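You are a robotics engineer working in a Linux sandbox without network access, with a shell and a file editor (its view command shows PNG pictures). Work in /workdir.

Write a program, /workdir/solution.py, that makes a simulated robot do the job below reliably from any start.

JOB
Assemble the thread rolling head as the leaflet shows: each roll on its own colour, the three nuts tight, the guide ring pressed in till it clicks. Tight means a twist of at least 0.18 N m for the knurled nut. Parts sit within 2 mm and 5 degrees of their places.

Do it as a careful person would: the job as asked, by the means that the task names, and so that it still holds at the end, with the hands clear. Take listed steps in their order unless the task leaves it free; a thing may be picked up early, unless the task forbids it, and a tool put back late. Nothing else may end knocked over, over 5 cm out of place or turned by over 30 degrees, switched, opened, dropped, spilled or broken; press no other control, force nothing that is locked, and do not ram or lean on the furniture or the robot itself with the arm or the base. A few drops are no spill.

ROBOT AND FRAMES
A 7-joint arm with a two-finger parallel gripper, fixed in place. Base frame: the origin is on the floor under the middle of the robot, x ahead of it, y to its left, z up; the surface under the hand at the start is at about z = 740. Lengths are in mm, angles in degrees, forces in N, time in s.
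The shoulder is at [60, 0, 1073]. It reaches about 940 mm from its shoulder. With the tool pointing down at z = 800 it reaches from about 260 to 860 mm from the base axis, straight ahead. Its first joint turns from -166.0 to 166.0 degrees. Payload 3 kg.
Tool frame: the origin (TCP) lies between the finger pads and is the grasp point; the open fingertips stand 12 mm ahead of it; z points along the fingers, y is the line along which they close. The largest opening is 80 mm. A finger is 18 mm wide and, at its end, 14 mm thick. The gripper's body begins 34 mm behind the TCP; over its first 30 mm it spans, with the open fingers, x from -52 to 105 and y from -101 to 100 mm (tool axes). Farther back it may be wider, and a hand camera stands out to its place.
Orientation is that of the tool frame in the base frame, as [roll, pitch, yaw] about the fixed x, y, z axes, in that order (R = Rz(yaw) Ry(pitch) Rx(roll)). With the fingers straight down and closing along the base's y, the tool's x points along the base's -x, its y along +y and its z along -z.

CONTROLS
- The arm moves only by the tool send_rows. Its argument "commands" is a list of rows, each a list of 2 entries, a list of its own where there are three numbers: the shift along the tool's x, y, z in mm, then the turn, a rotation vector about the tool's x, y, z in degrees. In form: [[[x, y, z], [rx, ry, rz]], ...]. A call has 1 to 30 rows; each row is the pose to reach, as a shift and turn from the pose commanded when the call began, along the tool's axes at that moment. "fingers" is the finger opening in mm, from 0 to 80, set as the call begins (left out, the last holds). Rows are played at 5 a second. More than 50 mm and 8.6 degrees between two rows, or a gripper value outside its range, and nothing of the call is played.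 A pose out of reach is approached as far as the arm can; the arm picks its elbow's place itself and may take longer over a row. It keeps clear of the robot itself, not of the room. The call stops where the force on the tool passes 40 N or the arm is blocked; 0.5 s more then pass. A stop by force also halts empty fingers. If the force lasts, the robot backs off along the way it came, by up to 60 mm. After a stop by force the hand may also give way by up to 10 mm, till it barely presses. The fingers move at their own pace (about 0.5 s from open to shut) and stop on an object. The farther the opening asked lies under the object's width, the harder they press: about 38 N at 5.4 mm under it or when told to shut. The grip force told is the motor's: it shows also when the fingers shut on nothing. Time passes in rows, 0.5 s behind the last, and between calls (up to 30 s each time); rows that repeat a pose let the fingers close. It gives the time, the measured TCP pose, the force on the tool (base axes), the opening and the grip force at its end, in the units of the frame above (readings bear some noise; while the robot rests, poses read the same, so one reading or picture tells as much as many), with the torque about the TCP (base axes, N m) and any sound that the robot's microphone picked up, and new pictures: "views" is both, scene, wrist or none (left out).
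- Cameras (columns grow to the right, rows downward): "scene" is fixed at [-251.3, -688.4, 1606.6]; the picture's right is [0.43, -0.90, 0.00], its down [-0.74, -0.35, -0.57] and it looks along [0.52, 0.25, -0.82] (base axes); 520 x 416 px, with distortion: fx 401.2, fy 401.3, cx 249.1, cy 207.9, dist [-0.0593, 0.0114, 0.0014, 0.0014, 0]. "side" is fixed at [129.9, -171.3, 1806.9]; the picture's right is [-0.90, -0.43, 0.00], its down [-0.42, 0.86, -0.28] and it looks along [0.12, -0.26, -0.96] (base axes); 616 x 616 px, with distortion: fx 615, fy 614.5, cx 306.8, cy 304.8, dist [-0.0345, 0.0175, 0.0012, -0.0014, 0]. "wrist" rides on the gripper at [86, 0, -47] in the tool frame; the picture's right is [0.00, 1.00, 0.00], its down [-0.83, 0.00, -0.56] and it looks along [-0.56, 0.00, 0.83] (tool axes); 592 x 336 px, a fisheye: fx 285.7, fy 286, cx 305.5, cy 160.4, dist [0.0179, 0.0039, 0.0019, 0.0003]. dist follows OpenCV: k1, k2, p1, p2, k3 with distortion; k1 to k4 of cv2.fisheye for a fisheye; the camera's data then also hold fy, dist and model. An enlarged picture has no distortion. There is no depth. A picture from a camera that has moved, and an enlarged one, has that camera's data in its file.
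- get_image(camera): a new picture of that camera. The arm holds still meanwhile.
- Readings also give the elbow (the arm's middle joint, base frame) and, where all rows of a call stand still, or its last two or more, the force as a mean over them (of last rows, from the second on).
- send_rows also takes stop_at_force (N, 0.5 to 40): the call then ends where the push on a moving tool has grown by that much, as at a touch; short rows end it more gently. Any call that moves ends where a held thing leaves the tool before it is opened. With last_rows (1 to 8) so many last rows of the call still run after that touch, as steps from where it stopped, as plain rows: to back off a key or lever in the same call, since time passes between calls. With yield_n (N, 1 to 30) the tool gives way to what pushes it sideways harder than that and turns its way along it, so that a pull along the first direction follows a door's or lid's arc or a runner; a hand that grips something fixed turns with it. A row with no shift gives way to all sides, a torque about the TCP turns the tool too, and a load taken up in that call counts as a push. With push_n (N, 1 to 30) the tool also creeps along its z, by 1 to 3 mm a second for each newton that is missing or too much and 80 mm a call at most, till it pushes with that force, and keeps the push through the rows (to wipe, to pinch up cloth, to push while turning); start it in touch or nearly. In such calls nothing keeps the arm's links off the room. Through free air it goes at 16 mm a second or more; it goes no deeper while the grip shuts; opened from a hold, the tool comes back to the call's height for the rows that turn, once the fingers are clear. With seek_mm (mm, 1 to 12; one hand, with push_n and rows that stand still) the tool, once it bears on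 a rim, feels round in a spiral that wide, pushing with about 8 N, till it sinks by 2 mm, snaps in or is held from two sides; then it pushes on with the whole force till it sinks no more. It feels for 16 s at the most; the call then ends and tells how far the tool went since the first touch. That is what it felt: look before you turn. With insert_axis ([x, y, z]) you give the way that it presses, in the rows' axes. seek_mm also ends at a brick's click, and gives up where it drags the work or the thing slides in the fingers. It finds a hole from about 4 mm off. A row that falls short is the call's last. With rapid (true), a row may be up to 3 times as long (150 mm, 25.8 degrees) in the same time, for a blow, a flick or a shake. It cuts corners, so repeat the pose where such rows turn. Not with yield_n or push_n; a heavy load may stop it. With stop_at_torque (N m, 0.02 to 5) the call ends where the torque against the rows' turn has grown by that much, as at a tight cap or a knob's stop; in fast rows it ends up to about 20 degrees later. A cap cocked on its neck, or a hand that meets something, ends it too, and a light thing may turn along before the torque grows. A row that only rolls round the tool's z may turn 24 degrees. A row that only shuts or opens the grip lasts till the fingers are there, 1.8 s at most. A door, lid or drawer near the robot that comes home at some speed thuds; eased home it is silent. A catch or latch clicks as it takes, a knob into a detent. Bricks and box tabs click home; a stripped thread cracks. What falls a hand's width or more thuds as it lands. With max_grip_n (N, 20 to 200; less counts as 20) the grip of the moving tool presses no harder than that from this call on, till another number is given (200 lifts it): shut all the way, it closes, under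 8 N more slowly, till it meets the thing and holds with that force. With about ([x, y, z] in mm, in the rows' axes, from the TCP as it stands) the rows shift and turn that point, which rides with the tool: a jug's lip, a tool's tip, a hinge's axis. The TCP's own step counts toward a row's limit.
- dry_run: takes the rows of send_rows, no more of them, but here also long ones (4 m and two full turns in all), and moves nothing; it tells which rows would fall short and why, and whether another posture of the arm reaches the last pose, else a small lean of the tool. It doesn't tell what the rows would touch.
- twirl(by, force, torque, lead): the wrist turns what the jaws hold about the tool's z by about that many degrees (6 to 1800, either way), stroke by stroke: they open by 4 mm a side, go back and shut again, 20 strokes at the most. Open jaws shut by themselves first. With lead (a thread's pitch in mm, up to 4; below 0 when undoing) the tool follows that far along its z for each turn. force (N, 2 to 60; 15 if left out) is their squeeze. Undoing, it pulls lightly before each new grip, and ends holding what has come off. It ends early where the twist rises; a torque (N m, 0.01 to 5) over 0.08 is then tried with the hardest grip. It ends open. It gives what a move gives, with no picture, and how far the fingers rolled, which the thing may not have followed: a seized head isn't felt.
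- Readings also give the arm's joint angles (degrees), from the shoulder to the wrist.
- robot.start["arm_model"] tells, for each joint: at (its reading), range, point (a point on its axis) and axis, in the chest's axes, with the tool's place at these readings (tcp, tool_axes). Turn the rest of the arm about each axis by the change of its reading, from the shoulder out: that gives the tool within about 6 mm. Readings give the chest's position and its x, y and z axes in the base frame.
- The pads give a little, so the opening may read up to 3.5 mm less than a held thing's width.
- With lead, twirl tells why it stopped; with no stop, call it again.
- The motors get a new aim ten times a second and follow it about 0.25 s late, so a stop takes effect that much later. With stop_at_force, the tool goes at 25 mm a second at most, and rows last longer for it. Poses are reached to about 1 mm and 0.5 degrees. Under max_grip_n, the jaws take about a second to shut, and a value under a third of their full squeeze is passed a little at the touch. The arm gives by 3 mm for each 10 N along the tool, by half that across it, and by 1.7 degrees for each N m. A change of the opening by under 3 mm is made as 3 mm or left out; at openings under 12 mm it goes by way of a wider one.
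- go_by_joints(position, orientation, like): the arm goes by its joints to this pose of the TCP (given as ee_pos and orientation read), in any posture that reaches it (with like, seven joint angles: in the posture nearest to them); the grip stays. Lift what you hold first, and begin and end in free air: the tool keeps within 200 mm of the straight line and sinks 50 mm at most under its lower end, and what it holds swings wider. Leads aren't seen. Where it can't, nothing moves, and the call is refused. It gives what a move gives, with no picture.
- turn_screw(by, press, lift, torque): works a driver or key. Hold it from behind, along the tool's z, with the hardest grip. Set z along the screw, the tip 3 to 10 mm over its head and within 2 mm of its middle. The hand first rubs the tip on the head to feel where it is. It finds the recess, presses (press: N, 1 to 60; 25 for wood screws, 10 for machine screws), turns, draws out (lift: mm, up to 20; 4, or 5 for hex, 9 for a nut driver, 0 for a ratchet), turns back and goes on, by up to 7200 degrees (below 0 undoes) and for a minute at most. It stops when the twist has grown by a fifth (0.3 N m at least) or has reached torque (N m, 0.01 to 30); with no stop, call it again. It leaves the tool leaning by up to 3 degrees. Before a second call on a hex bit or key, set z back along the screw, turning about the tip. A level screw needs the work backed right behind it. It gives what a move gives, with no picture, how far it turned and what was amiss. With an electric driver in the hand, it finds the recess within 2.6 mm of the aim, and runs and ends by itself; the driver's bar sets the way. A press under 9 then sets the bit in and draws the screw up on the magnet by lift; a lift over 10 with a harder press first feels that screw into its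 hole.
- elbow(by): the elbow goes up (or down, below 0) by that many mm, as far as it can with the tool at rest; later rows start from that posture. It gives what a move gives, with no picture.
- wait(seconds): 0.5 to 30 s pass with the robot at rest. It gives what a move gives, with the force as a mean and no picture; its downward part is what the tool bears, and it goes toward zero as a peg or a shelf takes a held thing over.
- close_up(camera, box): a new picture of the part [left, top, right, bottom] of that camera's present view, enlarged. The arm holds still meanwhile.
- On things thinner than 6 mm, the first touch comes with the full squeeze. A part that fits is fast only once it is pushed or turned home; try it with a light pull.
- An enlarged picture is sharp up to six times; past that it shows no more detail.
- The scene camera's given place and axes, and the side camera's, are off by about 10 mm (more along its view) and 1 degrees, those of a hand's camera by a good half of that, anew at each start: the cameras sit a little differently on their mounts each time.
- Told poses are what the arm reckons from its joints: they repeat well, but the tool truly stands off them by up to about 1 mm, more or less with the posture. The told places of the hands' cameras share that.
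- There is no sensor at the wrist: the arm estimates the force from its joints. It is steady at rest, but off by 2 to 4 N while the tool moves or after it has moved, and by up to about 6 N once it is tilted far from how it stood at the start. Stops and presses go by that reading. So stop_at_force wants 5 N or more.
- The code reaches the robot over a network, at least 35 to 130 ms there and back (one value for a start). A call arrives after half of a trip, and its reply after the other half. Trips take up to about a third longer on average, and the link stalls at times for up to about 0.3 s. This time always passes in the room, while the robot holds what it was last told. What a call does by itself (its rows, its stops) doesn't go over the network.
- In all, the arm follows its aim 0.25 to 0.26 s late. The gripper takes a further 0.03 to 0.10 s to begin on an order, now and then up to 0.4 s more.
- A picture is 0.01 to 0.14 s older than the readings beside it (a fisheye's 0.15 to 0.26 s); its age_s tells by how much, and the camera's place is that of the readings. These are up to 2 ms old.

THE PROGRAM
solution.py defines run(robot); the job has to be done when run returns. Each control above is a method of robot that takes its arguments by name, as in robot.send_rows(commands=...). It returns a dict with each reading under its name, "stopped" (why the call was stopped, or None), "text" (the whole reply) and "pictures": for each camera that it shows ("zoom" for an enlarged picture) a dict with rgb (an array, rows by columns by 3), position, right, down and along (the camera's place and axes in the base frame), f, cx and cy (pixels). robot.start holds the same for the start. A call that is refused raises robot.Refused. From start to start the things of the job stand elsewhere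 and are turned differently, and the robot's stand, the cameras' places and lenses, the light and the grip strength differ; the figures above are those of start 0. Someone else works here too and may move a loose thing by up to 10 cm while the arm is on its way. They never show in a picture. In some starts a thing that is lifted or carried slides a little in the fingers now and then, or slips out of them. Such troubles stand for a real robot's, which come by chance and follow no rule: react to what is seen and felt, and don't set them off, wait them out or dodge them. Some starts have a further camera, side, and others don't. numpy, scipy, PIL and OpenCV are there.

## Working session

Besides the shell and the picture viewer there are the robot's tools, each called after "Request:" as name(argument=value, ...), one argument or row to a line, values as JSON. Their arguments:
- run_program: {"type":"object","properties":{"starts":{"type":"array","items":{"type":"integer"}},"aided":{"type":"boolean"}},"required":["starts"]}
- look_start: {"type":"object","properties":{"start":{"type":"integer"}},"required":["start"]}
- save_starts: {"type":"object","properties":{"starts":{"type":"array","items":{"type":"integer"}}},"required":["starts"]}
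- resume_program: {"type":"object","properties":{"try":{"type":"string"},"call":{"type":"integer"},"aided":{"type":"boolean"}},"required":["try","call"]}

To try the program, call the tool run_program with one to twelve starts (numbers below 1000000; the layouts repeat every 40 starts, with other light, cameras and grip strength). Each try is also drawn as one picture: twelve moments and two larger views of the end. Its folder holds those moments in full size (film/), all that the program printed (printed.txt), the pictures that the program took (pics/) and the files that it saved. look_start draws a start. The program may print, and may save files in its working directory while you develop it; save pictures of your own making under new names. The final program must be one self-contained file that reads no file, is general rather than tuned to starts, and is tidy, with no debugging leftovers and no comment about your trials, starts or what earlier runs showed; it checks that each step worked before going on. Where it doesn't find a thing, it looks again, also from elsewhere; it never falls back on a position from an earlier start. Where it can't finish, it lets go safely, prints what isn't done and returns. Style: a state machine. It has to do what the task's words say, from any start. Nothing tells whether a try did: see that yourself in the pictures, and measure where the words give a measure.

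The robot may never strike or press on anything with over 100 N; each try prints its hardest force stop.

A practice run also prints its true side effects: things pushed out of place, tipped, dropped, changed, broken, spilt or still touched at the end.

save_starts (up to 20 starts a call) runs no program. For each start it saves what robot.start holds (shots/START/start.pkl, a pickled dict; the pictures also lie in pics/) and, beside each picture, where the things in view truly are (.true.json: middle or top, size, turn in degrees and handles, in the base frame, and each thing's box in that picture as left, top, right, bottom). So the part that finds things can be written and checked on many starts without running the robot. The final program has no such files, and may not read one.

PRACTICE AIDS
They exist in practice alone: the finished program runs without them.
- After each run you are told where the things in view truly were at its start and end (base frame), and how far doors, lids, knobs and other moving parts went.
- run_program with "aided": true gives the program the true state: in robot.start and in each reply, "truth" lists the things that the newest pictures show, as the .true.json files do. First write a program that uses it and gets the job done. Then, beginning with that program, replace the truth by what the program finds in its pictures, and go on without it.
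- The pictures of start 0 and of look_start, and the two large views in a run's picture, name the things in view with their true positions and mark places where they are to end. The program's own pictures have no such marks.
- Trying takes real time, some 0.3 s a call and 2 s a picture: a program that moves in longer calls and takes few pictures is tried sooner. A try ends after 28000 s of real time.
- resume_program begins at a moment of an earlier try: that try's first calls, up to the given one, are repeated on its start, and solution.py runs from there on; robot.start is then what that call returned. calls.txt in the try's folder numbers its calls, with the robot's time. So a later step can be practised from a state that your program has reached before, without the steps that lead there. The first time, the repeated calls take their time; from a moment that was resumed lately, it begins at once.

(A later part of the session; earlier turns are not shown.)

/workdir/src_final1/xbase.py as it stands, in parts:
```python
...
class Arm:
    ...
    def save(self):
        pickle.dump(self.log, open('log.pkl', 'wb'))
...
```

Request:
run_program(
  starts=[20,21,22,23,24,25,26,27,28,29],
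  aided=false,
)

```text
start 20: the program ran to its end; ended at 986 s after 529 calls; force stops 0; side effects: none; picture: runs/035_start20/film.png
truly, at the start (base frame, mm): roll spindle middle [364.0, 653.0, 763.0], turned 80.0 degrees; bronze bush middle [536.0, 153.0, 753.0], turned -17.0 degrees; red thread roll middle [381.0, 420.0, 753.0], turned -179.0 degrees; spacer sleeve middle [581.0, 79.0, 753.0], turned 39.0 degrees; roll spindle middle [365.0, 237.0, 763.0], turned 121.0 degrees; bronze bush middle [105.0, 469.0, 753.0], turned 142.0 degrees; yellow thread roll middle [269.0, 650.0, 753.0], turned 124.0 degrees; spacer sleeve middle [329.0, 380.0, 753.0], turned -51.0 degrees; roll spindle middle [385.0, 338.0, 763.0], turned 84.0 degrees; bronze bush middle [493.0, 535.0, 753.0], turned -46.0 degrees; blue thread roll middle [269.0, 488.0, 753.0], turned -46.0 degrees; spacer sleeve middle [768.0, 165.0, 753.0], turned -178.0 degrees; head plate middle [687.0, 222.0, 748.0], turned -130.0 degrees; knurled nut middle [596.0, 185.0, 748.0], turned 131.0 degrees; knurled nut middle [728.0, -25.0, 748.0], turned -49.0 degrees; knurled nut middle [644.0, 86.0, 748.0], turned -85.0 degrees
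truly, at the end (base frame, mm): roll spindle middle [515.0, 357.0, 819.0], turned 54.0 degrees; bronze bush middle [500.0, 302.0, 823.0], turned 43.0 degrees; red thread roll middle [500.0, 302.0, 823.0], turned 161.0 degrees; spacer sleeve middle [560.0, 362.0, 823.0], turned 54.0 degrees; roll spindle middle [555.0, 317.0, 819.0], turned 116.0 degrees; bronze bush middle [515.0, 357.0, 823.0], turned 77.0 degrees; yellow thread roll middle [515.0, 357.0, 823.0], turned 161.0 degrees; spacer sleeve middle [536.0, 275.0, 823.0], turned -21.0 degrees; roll spindle middle [500.0, 302.0, 819.0], turned 134.0 degrees; bronze bush middle [555.0, 316.0, 823.0], turned -51.0 degrees; blue thread roll middle [555.0, 316.0, 823.0], turned -89.0 degrees; spacer sleeve middle [473.0, 339.0, 823.0], turned -48.0 degrees; head plate middle [529.0, 332.0, 845.0], turned -45.0 degrees; knurled nut middle [537.0, 275.0, 852.0], turned 78.0 degrees; knurled nut middle [473.0, 339.0, 852.0], turned -62.0 degrees; knurled nut middle [560.0, 362.0, 852.0], turned -83.0 degrees
carry: stopped in row 5: the held thing left the tool; the commanded pose is now the measured one
carry: stopped in row 4: the held thing left the tool; the commanded pose is now the measured one
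relay: stopped in row 4: the held thing left the tool; the commanded pose is now the measured one
The head is assembled.

start 21: the program ran to its end; ended at 1156 s after 593 calls; force stops 0; side effects: none; picture: runs/035_start21/film.png
truly, at the start (base frame, mm): roll spindle middle [498.0, 525.0, 763.0], turned 117.0 degrees; bronze bush middle [620.0, 485.0, 753.0], turned -82.0 degrees; red thread roll middle [349.0, 487.0, 753.0], turned 63.0 degrees; spacer sleeve middle [422.0, 222.0, 753.0], turned -128.0 degrees; roll spindle middle [368.0, 374.0, 763.0], turned -45.0 degrees; bronze bush middle [381.0, 424.0, 753.0], turned -42.0 degrees; yellow thread roll middle [162.0, 557.0, 753.0], turned 25.0 degrees; spacer sleeve middle [763.0, 188.0, 753.0], turned 158.0 degrees; roll spindle middle [475.0, 617.0, 763.0], turned -77.0 degrees; bronze bush middle [207.0, 464.0, 753.0], turned 138.0 degrees; blue thread roll middle [373.0, 735.0, 753.0], turned 38.0 degrees; spacer sleeve middle [573.0, 57.0, 753.0], turned -77.0 degrees; head plate middle [694.0, 282.0, 748.0], turned 98.0 degrees; knurled nut middle [601.0, 170.0, 748.0], turned -155.0 degrees; knurled nut middle [869.0, 35.0, 748.0], turned 130.0 degrees; knurled nut middle [790.0, 9.0, 748.0], turned 119.0 degrees
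truly, at the end (base frame, mm): roll spindle middle [500.0, 373.0, 820.0], turned -143.0 degrees; bronze bush middle [500.0, 373.0, 823.0], turned -80.0 degrees; red thread roll middle [500.0, 373.0, 823.0], turned 68.0 degrees; spacer sleeve middle [537.0, 345.0, 823.0], turned -73.0 degrees; roll spindle middle [555.0, 388.0, 820.0], turned -40.0 degrees; bronze bush middle [555.0, 388.0, 823.0], turned -17.0 degrees; yellow thread roll middle [515.0, 428.0, 823.0], turned 20.0 degrees; spacer sleeve middle [560.0, 432.0, 823.0], turned 167.0 degrees; roll spindle middle [515.0, 428.0, 819.0], turned -97.0 degrees; bronze bush middle [515.0, 428.0, 823.0], turned -25.0 degrees; blue thread roll middle [556.0, 388.0, 823.0], turned 84.0 degrees; spacer sleeve middle [473.0, 409.0, 823.0], turned 62.0 degrees; head plate middle [515.0, 399.0, 845.0], turned 75.0 degrees; knurled nut middle [537.0, 346.0, 852.0], turned -163.0 degrees; knurled nut middle [473.0, 409.0, 852.0], turned 95.0 degrees; knurled nut middle [560.0, 433.0, 852.0], turned 132.0 degrees
carry: stopped in row 5: the held thing left the tool; the commanded pose is now the measured one
carry: stopped in row 9: the held thing left the tool; the commanded pose is now the measured one
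carry: stopped in row 11: the held thing left the tool; the commanded pose is now the measured one
align: the guide ring has slipped out
check: the guide ring is not in its place
The head is assembled.

start 22: the program ran to its end; ended at 855 s after 460 calls; force stops 0; side effects: none; picture: runs/035_start22/film.png
truly, at the start (base frame, mm): roll spindle middle [534.0, 421.0, 763.0], turned -176.0 degrees; bronze bush middle [193.0, 450.0, 753.0], turned 156.0 degrees; red thread roll middle [215.0, 325.0, 753.0], turned 103.0 degrees; spacer sleeve middle [656.0, 25.0, 753.0], turned 59.0 degrees; roll spindle middle [426.0, 346.0, 763.0], turned 106.0 degrees; bronze bush middle [449.0, 95.0, 753.0], turned -149.0 degrees; yellow thread roll middle [365.0, 294.0, 753.0], turned 105.0 degrees; spacer sleeve middle [580.0, 341.0, 753.0], turned -18.0 degrees; roll spindle middle [304.0, 490.0, 763.0], turned 83.0 degrees; bronze bush middle [484.0, 472.0, 753.0], turned -121.0 degrees; blue thread roll middle [409.0, 208.0, 753.0], turned 128.0 degrees; spacer sleeve middle [739.0, 224.0, 753.0], turned -111.0 degrees; head plate middle [570.0, 108.0, 748.0], turned 45.0 degrees; knurled nut middle [667.0, -95.0, 748.0], turned -45.0 degrees; knurled nut middle [603.0, -42.0, 748.0], turned -122.0 degrees; knurled nut middle [781.0, 15.0, 748.0], turned 141.0 degrees
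truly, at the end (base frame, mm): roll spindle middle [555.0, 246.0, 820.0], turned -171.0 degrees; bronze bush middle [514.0, 287.0, 823.0], turned 107.0 degrees; red thread roll middle [500.0, 231.0, 823.0], turned 98.0 degrees; spacer sleeve middle [473.0, 268.0, 823.0], turned 25.0 degrees; roll spindle middle [500.0, 231.0, 819.0], turned -160.0 degrees; bronze bush middle [500.0, 231.0, 823.0], turned -75.0 degrees; yellow thread roll middle [515.0, 287.0, 823.0], turned 172.0 degrees; spacer sleeve middle [537.0, 205.0, 823.0], turned 44.0 degrees; roll spindle middle [515.0, 287.0, 820.0], turned 53.0 degrees; bronze bush middle [555.0, 246.0, 823.0], turned -142.0 degrees; blue thread roll middle [556.0, 246.0, 823.0], turned 125.0 degrees; spacer sleeve middle [561.0, 291.0, 823.0], turned -106.0 degrees; head plate middle [515.0, 257.0, 845.0], turned 75.0 degrees; knurled nut middle [473.0, 268.0, 852.0], turned -56.0 degrees; knurled nut middle [537.0, 204.0, 852.0], turned -113.0 degrees; knurled nut middle [560.0, 291.0, 852.0], turned 139.0 degrees
The head is assembled.

start 23: the program ran to its end; ended at 1099 s after 567 calls; force stops 0; side effects: none; picture: runs/035_start23/film.png
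truly, at the start (base frame, mm): roll spindle middle [434.0, 475.0, 763.0], turned -136.0 degrees; bronze bush middle [107.0, 546.0, 753.0], turned 12.0 degrees; red thread roll middle [262.0, 470.0, 753.0], turned 53.0 degrees; spacer sleeve middle [492.0, 199.0, 753.0], turned -113.0 degrees; roll spindle middle [486.0, 575.0, 763.0], turned 74.0 degrees; bronze bush middle [218.0, 402.0, 753.0], turned -135.0 degrees; yellow thread roll middle [282.0, 388.0, 753.0], turned -135.0 degrees; spacer sleeve middle [556.0, 75.0, 753.0], turned 50.0 degrees; roll spindle middle [159.0, 466.0, 763.0], turned -103.0 degrees; bronze bush middle [225.0, 533.0, 753.0], turned -111.0 degrees; blue thread roll middle [553.0, 479.0, 753.0], turned 166.0 degrees; spacer sleeve middle [887.0, 166.0, 753.0], turned 176.0 degrees; head plate middle [702.0, 225.0, 748.0], turned -46.0 degrees; knurled nut middle [587.0, -4.0, 748.0], turned 163.0 degrees; knurled nut middle [519.0, 136.0, 748.0], turned 100.0 degrees; knurled nut middle [626.0, 173.0, 748.0], turned -51.0 degrees
truly, at the end (base frame, mm): roll spindle middle [464.0, 337.0, 820.0], turned -46.0 degrees; bronze bush middle [479.0, 393.0, 823.0], turned -54.0 degrees; red thread roll middle [465.0, 338.0, 823.0], turned 131.0 degrees; spacer sleeve middle [502.0, 310.0, 823.0], turned -63.0 degrees; roll spindle middle [520.0, 352.0, 819.0], turned 69.0 degrees; bronze bush middle [465.0, 338.0, 823.0], turned -135.0 degrees; yellow thread roll middle [480.0, 392.0, 823.0], turned -120.0 degrees; spacer sleeve middle [525.0, 398.0, 823.0], turned 65.0 degrees; roll spindle middle [479.0, 393.0, 819.0], turned -138.0 degrees; bronze bush middle [520.0, 353.0, 823.0], turned -155.0 degrees; blue thread roll middle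 [520.0, 353.0, 823.0], turned -94.0 degrees; spacer sleeve middle [438.0, 375.0, 823.0], turned -116.0 degrees; head plate middle [493.0, 367.0, 845.0], turned -45.0 degrees; knurled nut middle [438.0, 374.0, 852.0], turned 122.0 degrees; knurled nut middle [501.0, 310.0, 852.0], turned 92.0 degrees; knurled nut middle [525.0, 397.0, 852.0], turned -55.0 degrees
carry: stopped in row 4: the held thing left the tool; the commanded pose is now the measured one
carry: stopped in row 5: the held thing left the tool; the commanded pose is now the measured one
carry: stopped in row 17: the held thing left the tool; the commanded pose is now the measured one
carry: stopped in row 6: the held thing left the tool; the commanded pose is now the measured one
The head is assembled.

start 24: the program ran to its end; ended at 825 s after 437 calls; force stops 0; side effects: none; picture: runs/035_start24/film.png
truly, at the start (base frame, mm): roll spindle middle [331.0, 405.0, 763.0], turned 36.0 degrees; bronze bush middle [554.0, 119.0, 753.0], turned -55.0 degrees; red thread roll middle [379.0, 292.0, 753.0], turned -25.0 degrees; spacer sleeve middle [277.0, 381.0, 753.0], turned -20.0 degrees; roll spindle middle [366.0, 447.0, 763.0], turned -121.0 degrees; bronze bush middle [210.0, 503.0, 753.0], turned 147.0 degrees; yellow thread roll middle [131.0, 458.0, 753.0], turned -121.0 degrees; spacer sleeve middle [691.0, -11.0, 753.0], turned -30.0 degrees; roll spindle middle [287.0, 577.0, 763.0], turned -86.0 degrees; bronze bush middle [306.0, 668.0, 753.0], turned 157.0 degrees; blue thread roll middle [366.0, 190.0, 753.0], turned -87.0 degrees; spacer sleeve middle [440.0, 221.0, 753.0], turned -72.0 degrees; head plate middle [663.0, 279.0, 748.0], turned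 -2.0 degrees; knurled nut middle [515.0, 57.0, 748.0], turned 89.0 degrees; knurled nut middle [653.0, 85.0, 748.0], turned 153.0 degrees; knurled nut middle [707.0, -71.0, 748.0], turned 82.0 degrees
truly, at the end (base frame, mm): roll spindle middle [555.0, 317.0, 820.0], turned 12.0 degrees; bronze bush middle [500.0, 303.0, 823.0], turned 19.0 degrees; red thread roll middle [499.0, 303.0, 823.0], turned 15.0 degrees; spacer sleeve middle [560.0, 363.0, 823.0], turned -56.0 degrees; roll spindle middle [500.0, 302.0, 820.0], turned -144.0 degrees; bronze bush middle [556.0, 317.0, 823.0], turned 101.0 degrees; yellow thread roll middle [515.0, 358.0, 823.0], turned -148.0 degrees; spacer sleeve middle [473.0, 339.0, 823.0], turned 115.0 degrees; roll spindle middle [515.0, 357.0, 820.0], turned -116.0 degrees; bronze bush middle [515.0, 358.0, 823.0], turned 108.0 degrees; blue thread roll middle [556.0, 317.0, 823.0], turned -88.0 degrees; spacer sleeve middle [537.0, 276.0, 823.0], turned -17.0 degrees; head plate middle [530.0, 332.0, 845.0], turned -45.0 degrees; knurled nut middle [537.0, 275.0, 852.0], turned 90.0 degrees; knurled nut middle [560.0, 362.0, 852.0], turned 154.0 degrees; knurled nut middle [473.0, 339.0, 852.0], turned 93.0 degrees
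The head is assembled.

start 25: the program ran to its end; ended at 924 s after 490 calls; force stops 1, the hardest at 40 N; side effects: none; picture: runs/035_start25/film.png
truly, at the start (base frame, mm): roll spindle middle [454.0, 231.0, 763.0], turned -157.0 degrees; bronze bush middle [634.0, -278.0, 753.0], turned -122.0 degrees; red thread roll middle [433.0, 111.0, 753.0], turned -156.0 degrees; spacer sleeve middle [372.0, -496.0, 753.0], turned -177.0 degrees; roll spindle middle [641.0, -32.0, 763.0], turned -39.0 degrees; bronze bush middle [624.0, -113.0, 753.0], turned -46.0 degrees; yellow thread roll middle [626.0, 205.0, 753.0], turned -125.0 degrees; spacer sleeve middle [507.0, -387.0, 753.0], turned -12.0 degrees; roll spindle middle [281.0, -83.0, 763.0], turned 133.0 degrees; bronze bush middle [326.0, -124.0, 753.0], turned -14.0 degrees; blue thread roll middle [447.0, -11.0, 753.0], turned -30.0 degrees; spacer sleeve middle [525.0, -468.0, 753.0], turned 126.0 degrees; head plate middle [331.0, -362.0, 748.0], turned 75.0 degrees; knurled nut middle [453.0, -421.0, 748.0], turned 15.0 degrees; knurled nut middle [671.0, -538.0, 748.0], turned 168.0 degrees; knurled nut middle [597.0, -439.0, 748.0], turned 109.0 degrees
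truly, at the end (base frame, mm): roll spindle middle [516.0, -162.0, 819.0], turned 153.0 degrees; bronze bush middle [516.0, -218.0, 823.0], turned -122.0 degrees; red thread roll middle [467.0, -190.0, 823.0], turned 127.0 degrees; spacer sleeve middle [474.0, -144.0, 823.0], turned 165.0 degrees; roll spindle middle [467.0, -190.0, 820.0], turned -59.0 degrees; bronze bush middle [467.0, -190.0, 823.0], turned 30.0 degrees; yellow thread roll middle [516.0, -162.0, 823.0], turned -126.0 degrees; spacer sleeve middle [474.0, -235.0, 823.0], turned 69.0 degrees; roll spindle middle [516.0, -218.0, 819.0], turned 107.0 degrees; bronze bush middle [516.0, -162.0, 823.0], turned -32.0 degrees; blue thread roll middle [516.0, -218.0, 823.0], turned -47.0 degrees; spacer sleeve middle [553.0, -190.0, 823.0], turned 151.0 degrees; head plate middle [495.0, -197.0, 845.0], turned 150.0 degrees; knurled nut middle [474.0, -235.0, 852.0], turned 22.0 degrees; knurled nut middle [474.0, -145.0, 852.0], turned 131.0 degrees; knurled nut middle [552.0, -190.0, 852.0], turned 101.0 degrees
The head is assembled.

start 26: the program ran to its end; ended at 874 s after 472 calls; force stops 0; side effects: none; picture: runs/035_start26/film.png
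truly, at the start (base frame, mm): roll spindle middle [232.0, 567.0, 763.0], turned -95.0 degrees; bronze bush middle [602.0, 286.0, 753.0], turned -28.0 degrees; red thread roll middle [260.0, 441.0, 753.0], turned -89.0 degrees; spacer sleeve middle [902.0, 251.0, 753.0], turned -98.0 degrees; roll spindle middle [289.0, 619.0, 763.0], turned -35.0 degrees; bronze bush middle [446.0, 303.0, 753.0], turned -139.0 degrees; yellow thread roll middle [379.0, 380.0, 753.0], turned -128.0 degrees; spacer sleeve middle [640.0, 24.0, 753.0], turned -150.0 degrees; roll spindle middle [545.0, 571.0, 763.0], turned 130.0 degrees; bronze bush middle [496.0, 550.0, 753.0], turned -143.0 degrees; blue thread roll middle [498.0, 264.0, 753.0], turned -84.0 degrees; spacer sleeve middle [396.0, 221.0, 753.0], turned 32.0 degrees; head plate middle [740.0, 297.0, 748.0], turned -164.0 degrees; knurled nut middle [652.0, 89.0, 748.0], turned 110.0 degrees; knurled nut middle [683.0, 135.0, 748.0], turned -48.0 degrees; knurled nut middle [585.0, 135.0, 748.0], turned 18.0 degrees
truly, at the end (base frame, mm): roll spindle middle [515.0, 428.0, 819.0], turned -135.0 degrees; bronze bush middle [500.0, 373.0, 823.0], turned 6.0 degrees; red thread roll middle [500.0, 374.0, 823.0], turned -90.0 degrees; spacer sleeve middle [473.0, 409.0, 823.0], turned 89.0 degrees; roll spindle middle [555.0, 387.0, 819.0], turned -65.0 degrees; bronze bush middle [515.0, 428.0, 823.0], turned -154.0 degrees; yellow thread roll middle [515.0, 428.0, 823.0], turned -87.0 degrees; spacer sleeve middle [560.0, 433.0, 823.0], turned -125.0 degrees; roll spindle middle [500.0, 373.0, 820.0], turned 139.0 degrees; bronze bush middle [555.0, 387.0, 823.0], turned 122.0 degrees; blue thread roll middle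 [555.0, 388.0, 823.0], turned -119.0 degrees; spacer sleeve middle [537.0, 346.0, 823.0], turned 83.0 degrees; head plate middle [525.0, 388.0, 845.0], turned -165.0 degrees; knurled nut middle [473.0, 409.0, 852.0], turned 93.0 degrees; knurled nut middle [560.0, 433.0, 852.0], turned -45.0 degrees; knurled nut middle [537.0, 346.0, 852.0], turned 11.0 degrees
approach: the bronze bush is not where it was
The head is assembled.

start 27: the program ran to its end; ended at 1130 s after 564 calls; force stops 0; side effects: none; picture: runs/035_start27/film.png
truly, at the start (base frame, mm): roll spindle middle [217.0, 434.0, 763.0], turned -155.0 degrees; bronze bush middle [315.0, 653.0, 753.0], turned 123.0 degrees; red thread roll middle [442.0, 232.0, 753.0], turned -36.0 degrees; spacer sleeve middle [823.0, -15.0, 753.0], turned 65.0 degrees; roll spindle middle [514.0, 464.0, 763.0], turned -77.0 degrees; bronze bush middle [581.0, 529.0, 753.0], turned 55.0 degrees; yellow thread roll middle [334.0, 366.0, 753.0], turned 89.0 degrees; spacer sleeve middle [707.0, 213.0, 753.0], turned -73.0 degrees; roll spindle middle [274.0, 394.0, 763.0], turned -21.0 degrees; bronze bush middle [323.0, 573.0, 753.0], turned -122.0 degrees; blue thread roll middle [438.0, 402.0, 753.0], turned 99.0 degrees; spacer sleeve middle [925.0, 176.0, 753.0], turned -26.0 degrees; head plate middle [609.0, 143.0, 748.0], turned -60.0 degrees; knurled nut middle [801.0, 46.0, 748.0], turned -76.0 degrees; knurled nut middle [768.0, 188.0, 748.0], turned -67.0 degrees; knurled nut middle [551.0, 56.0, 748.0], turned -152.0 degrees
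truly, at the end (base frame, mm): roll spindle middle [585.0, 357.0, 819.0], turned 169.0 degrees; bronze bush middle [585.0, 357.0, 823.0], turned 78.0 degrees; red thread roll middle [570.0, 302.0, 823.0], turned -149.0 degrees; spacer sleeve middle [543.0, 339.0, 823.0], turned 30.0 degrees; roll spindle middle [571.0, 302.0, 820.0], turned -101.0 degrees; bronze bush middle [571.0, 302.0, 823.0], turned 94.0 degrees; yellow thread roll middle [586.0, 357.0, 823.0], turned 99.0 degrees; spacer sleeve middle [608.0, 275.0, 823.0], turned 32.0 degrees; roll spindle middle [626.0, 317.0, 820.0], turned -50.0 degrees; bronze bush middle [626.0, 317.0, 823.0], turned -156.0 degrees; blue thread roll middle [626.0, 317.0, 823.0], turned 39.0 degrees; spacer sleeve middle [631.0, 362.0, 823.0], turned -133.0 degrees; head plate middle [600.0, 332.0, 845.0], turned -45.0 degrees; knurled nut middle [544.0, 339.0, 852.0], turned 177.0 degrees; knurled nut middle [607.0, 275.0, 852.0], turned -80.0 degrees; knurled nut middle [631.0, 362.0, 852.0], turned -160.0 degrees
carry: stopped in row 7: the held thing left the tool; the commanded pose is now the measured one
carry: stopped in row 20: the held thing left the tool; the commanded pose is now the measured one
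check: the knurled nut is not in its place
approach: the knurled nut is not where it was
The head is assembled.

start 28: the program ran to its end; ended at 863 s after 457 calls; force stops 0; side effects: none; picture: runs/035_start28/film.png
truly, at the start (base frame, mm): roll spindle middle [579.0, 388.0, 763.0], turned -169.0 degrees; bronze bush middle [195.0, 503.0, 753.0], turned -21.0 degrees; red thread roll middle [322.0, 382.0, 753.0], turned 151.0 degrees; spacer sleeve middle [758.0, -17.0, 753.0], turned -109.0 degrees; roll spindle middle [273.0, 292.0, 763.0], turned 50.0 degrees; bronze bush middle [445.0, 421.0, 753.0], turned 49.0 degrees; yellow thread roll middle [234.0, 409.0, 753.0], turned -13.0 degrees; spacer sleeve middle [575.0, 444.0, 753.0], turned -104.0 degrees; roll spindle middle [335.0, 293.0, 763.0], turned -41.0 degrees; bronze bush middle [208.0, 583.0, 753.0], turned -63.0 degrees; blue thread roll middle [414.0, 154.0, 753.0], turned -119.0 degrees; spacer sleeve middle [626.0, 7.0, 753.0], turned 96.0 degrees; head plate middle [812.0, 184.0, 748.0], turned -110.0 degrees; knurled nut middle [504.0, 72.0, 748.0], turned 156.0 degrees; knurled nut middle [596.0, -61.0, 748.0], turned 95.0 degrees; knurled nut middle [547.0, 129.0, 748.0], turned 178.0 degrees
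truly, at the end (base frame, mm): roll spindle middle [464.0, 267.0, 820.0], turned 26.0 degrees; bronze bush middle [520.0, 282.0, 823.0], turned -66.0 degrees; red thread roll middle [465.0, 267.0, 823.0], turned 166.0 degrees; spacer sleeve middle [437.0, 303.0, 823.0], turned -145.0 degrees; roll spindle middle [479.0, 322.0, 820.0], turned 33.0 degrees; bronze bush middle [465.0, 267.0, 823.0], turned -161.0 degrees; yellow thread roll middle [480.0, 323.0, 823.0], turned -4.0 degrees; spacer sleeve middle [501.0, 240.0, 823.0], turned -19.0 degrees; roll spindle middle [520.0, 282.0, 819.0], turned -27.0 degrees; bronze bush middle [479.0, 322.0, 823.0], turned -118.0 degrees; blue thread roll middle [520.0, 282.0, 823.0], turned -114.0 degrees; spacer sleeve middle [525.0, 327.0, 823.0], turned 120.0 degrees; head plate middle [493.0, 296.0, 845.0], turned -45.0 degrees; knurled nut middle [525.0, 327.0, 852.0], turned 154.0 degrees; knurled nut middle [438.0, 303.0, 852.0], turned 87.0 degrees; knurled nut middle [501.0, 240.0, 852.0], turned 141.0 degrees
The head is assembled.

start 29: the program ran to its end; ended at 958 s after 507 calls; force stops 0; side effects: none; picture: runs/035_start29/film.png
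truly, at the start (base frame, mm): roll spindle middle [168.0, 455.0, 763.0], turned -111.0 degrees; bronze bush middle [490.0, 153.0, 753.0], turned 81.0 degrees; red thread roll middle [210.0, 405.0, 753.0], turned 56.0 degrees; spacer sleeve middle [274.0, 318.0, 753.0], turned 64.0 degrees; roll spindle middle [692.0, 408.0, 763.0], turned 109.0 degrees; bronze bush middle [405.0, 313.0, 753.0], turned -115.0 degrees; yellow thread roll middle [285.0, 514.0, 753.0], turned 39.0 degrees; spacer sleeve middle [603.0, -14.0, 753.0], turned 75.0 degrees; roll spindle middle [447.0, 458.0, 763.0], turned 169.0 degrees; bronze bush middle [309.0, 415.0, 753.0], turned 178.0 degrees; blue thread roll middle [376.0, 382.0, 753.0], turned 71.0 degrees; spacer sleeve middle [461.0, 219.0, 753.0], turned -136.0 degrees; head plate middle [820.0, 172.0, 748.0], turned 14.0 degrees; knurled nut middle [622.0, 107.0, 748.0], turned 88.0 degrees; knurled nut middle [753.0, 7.0, 748.0], turned 102.0 degrees; knurled nut middle [636.0, 397.0, 748.0], turned -140.0 degrees
truly, at the end (base frame, mm): roll spindle middle [515.0, 357.0, 820.0], turned -151.0 degrees; bronze bush middle [555.0, 317.0, 823.0], turned 90.0 degrees; red thread roll middle [500.0, 302.0, 823.0], turned 51.0 degrees; spacer sleeve middle [560.0, 361.0, 823.0], turned 33.0 degrees; roll spindle middle [555.0, 317.0, 820.0], turned 109.0 degrees; bronze bush middle [500.0, 302.0, 823.0], turned -34.0 degrees; yellow thread roll middle [514.0, 357.0, 823.0], turned 34.0 degrees; spacer sleeve middle [474.0, 339.0, 823.0], turned -140.0 degrees; roll spindle middle [500.0, 302.0, 819.0], turned -117.0 degrees; bronze bush middle [514.0, 357.0, 823.0], turned 143.0 degrees; blue thread roll middle [554.0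, 316.0, 823.0], turned 116.0 degrees; spacer sleeve middle [537.0, 275.0, 823.0], turned -108.0 degrees; head plate middle [515.0, 328.0, 845.0], turned 75.0 degrees; knurled nut middle [560.0, 362.0, 852.0], turned 41.0 degrees; knurled nut middle [473.0, 339.0, 852.0], turned 82.0 degrees; knurled nut middle [537.0, 275.0, 852.0], turned 26.0 degrees
approach: the bronze bush is not where it was
The head is assembled.
```

```bash
cd /workdir; ls runs/035_start21 runs/035_start21/film; ls runs/035_start21/pics | tail -8; for s in 20 21 22 23 24 25 26 27 28 29; do echo "== $s"; cat runs/035_start$s/printed.txt | cut -c1-120; grep -n -i -E "snap|click|thud|crack" runs/035_start$s/calls.txt | cut -c1-200 | tail -12; done; tail -5 runs/035_start21/calls.txt | cut -c1-300
```

```text
runs/035_start21:
calls.txt
film
film.png
pics
printed.txt
solution.py

runs/035_start21/film:
00_0s.png
01_33s.png
02_76s.png
03_128s.png
04_182s.png
05_257s.png
06_402s.png
07_556s.png
08_728s.png
09_853s.png
10_998s.png
11_1156s.png
626_zoom.json
626_zoom.png
629_zoom.json
629_zoom.png
634_zoom.json
634_zoom.png
649_zoom.json
649_zoom.png
== 20
carry: stopped in row 5: the held thing left the tool; the commanded pose is now the measured one
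carry: stopped in row 4: the held thing left the tool; the commanded pose is now the measured one
relay: stopped in row 4: the held thing left the tool; the commanded pose is now the measured one
The head is assembled.
== 21
carry: stopped in row 5: the held thing left the tool; the commanded pose is now the measured one
carry: stopped in row 9: the held thing left the tool; the commanded pose is now the measured one
carry: stopped in row 11: the held thing left the tool; the commanded pose is now the measured one
align: the guide ring has slipped out
check: the guide ring is not in its place
The head is assembled.
== 22
The head is assembled.
== 23
carry: stopped in row 4: the held thing left the tool; the commanded pose is now the measured one
carry: stopped in row 5: the held thing left the tool; the commanded pose is now the measured one
carry: stopped in row 17: the held thing left the tool; the commanded pose is now the measured one
carry: stopped in row 6: the held thing left the tool; the commanded pose is now the measured one
The head is assembled.
== 24
The head is assembled.
== 25
The head is assembled.
== 26
approach: the bronze bush is not where it was
The head is assembled.
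== 27
carry: stopped in row 7: the held thing left the tool; the commanded pose is now the measured one
carry: stopped in row 20: the held thing left the tool; the commanded pose is now the measured one
check: the knurled nut is not in its place
approach: the knurled nut is not where it was
The head is assembled.
== 28
The head is assembled.
== 29
approach: the bronze bush is not where it was
The head is assembled.
589 1152.2 s send_rows
590 1153.4 s send_rows
591 1154.4 s send_rows
592 1154.5 s close_up
593 1155.7 s send_rows
```

View /workdir/runs/035_start21/film.png

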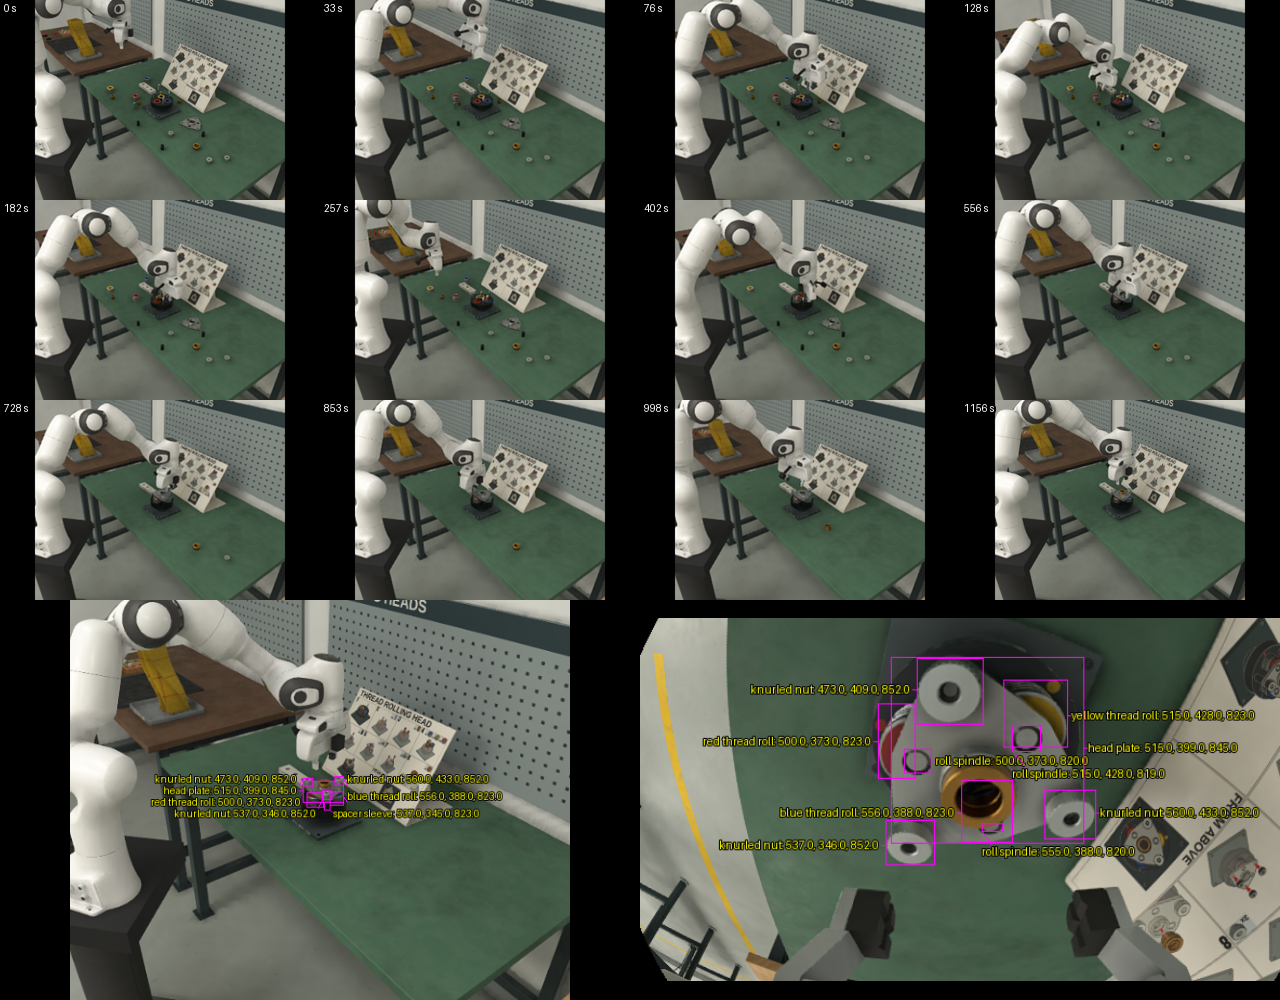

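```bash
cd /workdir; cat > m35.py <<'E'
import glob,sys,os
from PIL import Image, ImageDraw
run=sys.argv[1]
ds=sorted(glob.glob(f'runs/{run}_start*'))
W,H=400,260
M=Image.new('RGB',(W*4,H*((len(ds)+3)//4)))
for i,d in enumerate(ds):
    im=Image.open(d+'/film.png').convert('RGB')
    z=sorted(glob.glob(d+'/pics/*_zoom.png'),key=lambda p:int(os.path.basename(p).split('_')[0]))[-1]
    im=Image.open(z).convert('RGB'); im.thumbnail((W,H))
    M.paste(im,((i%4)*W,(i//4)*H))
    ImageDraw.Draw(M).text(((i%4)*W+4,(i//4)*H+4),d.split('_')[-1],fill=(255,255,0))
M.save(f'mont_{run}.png')
E
python3 m35.py 035; grep -n -E "snap|click|assembled" solution.py
```

```text
1035:        self.clicked = False    # whether a click was heard since this was last cleared
1045:        self.clicked |= any(sound in str(reply.get("heard")) for sound in ("snap", "click"))
1308:            print("The head is assembled.")
1697:        arm.clicked = False
1709:        return self.press if self.step.kind is RING and not self.arm.clicked else self.check
1750:        """Presses the ring home with the fingertips, harder and harder until it clicks."""
1759:            if stopped or arm.clicked or np.linalg.norm(arm.reply["force"]) > 36:
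1763:        if not arm.clicked:
1764:            raise Trouble("the ring does not click")
1788:        if step.kind is RING and not arm.clicked:
```

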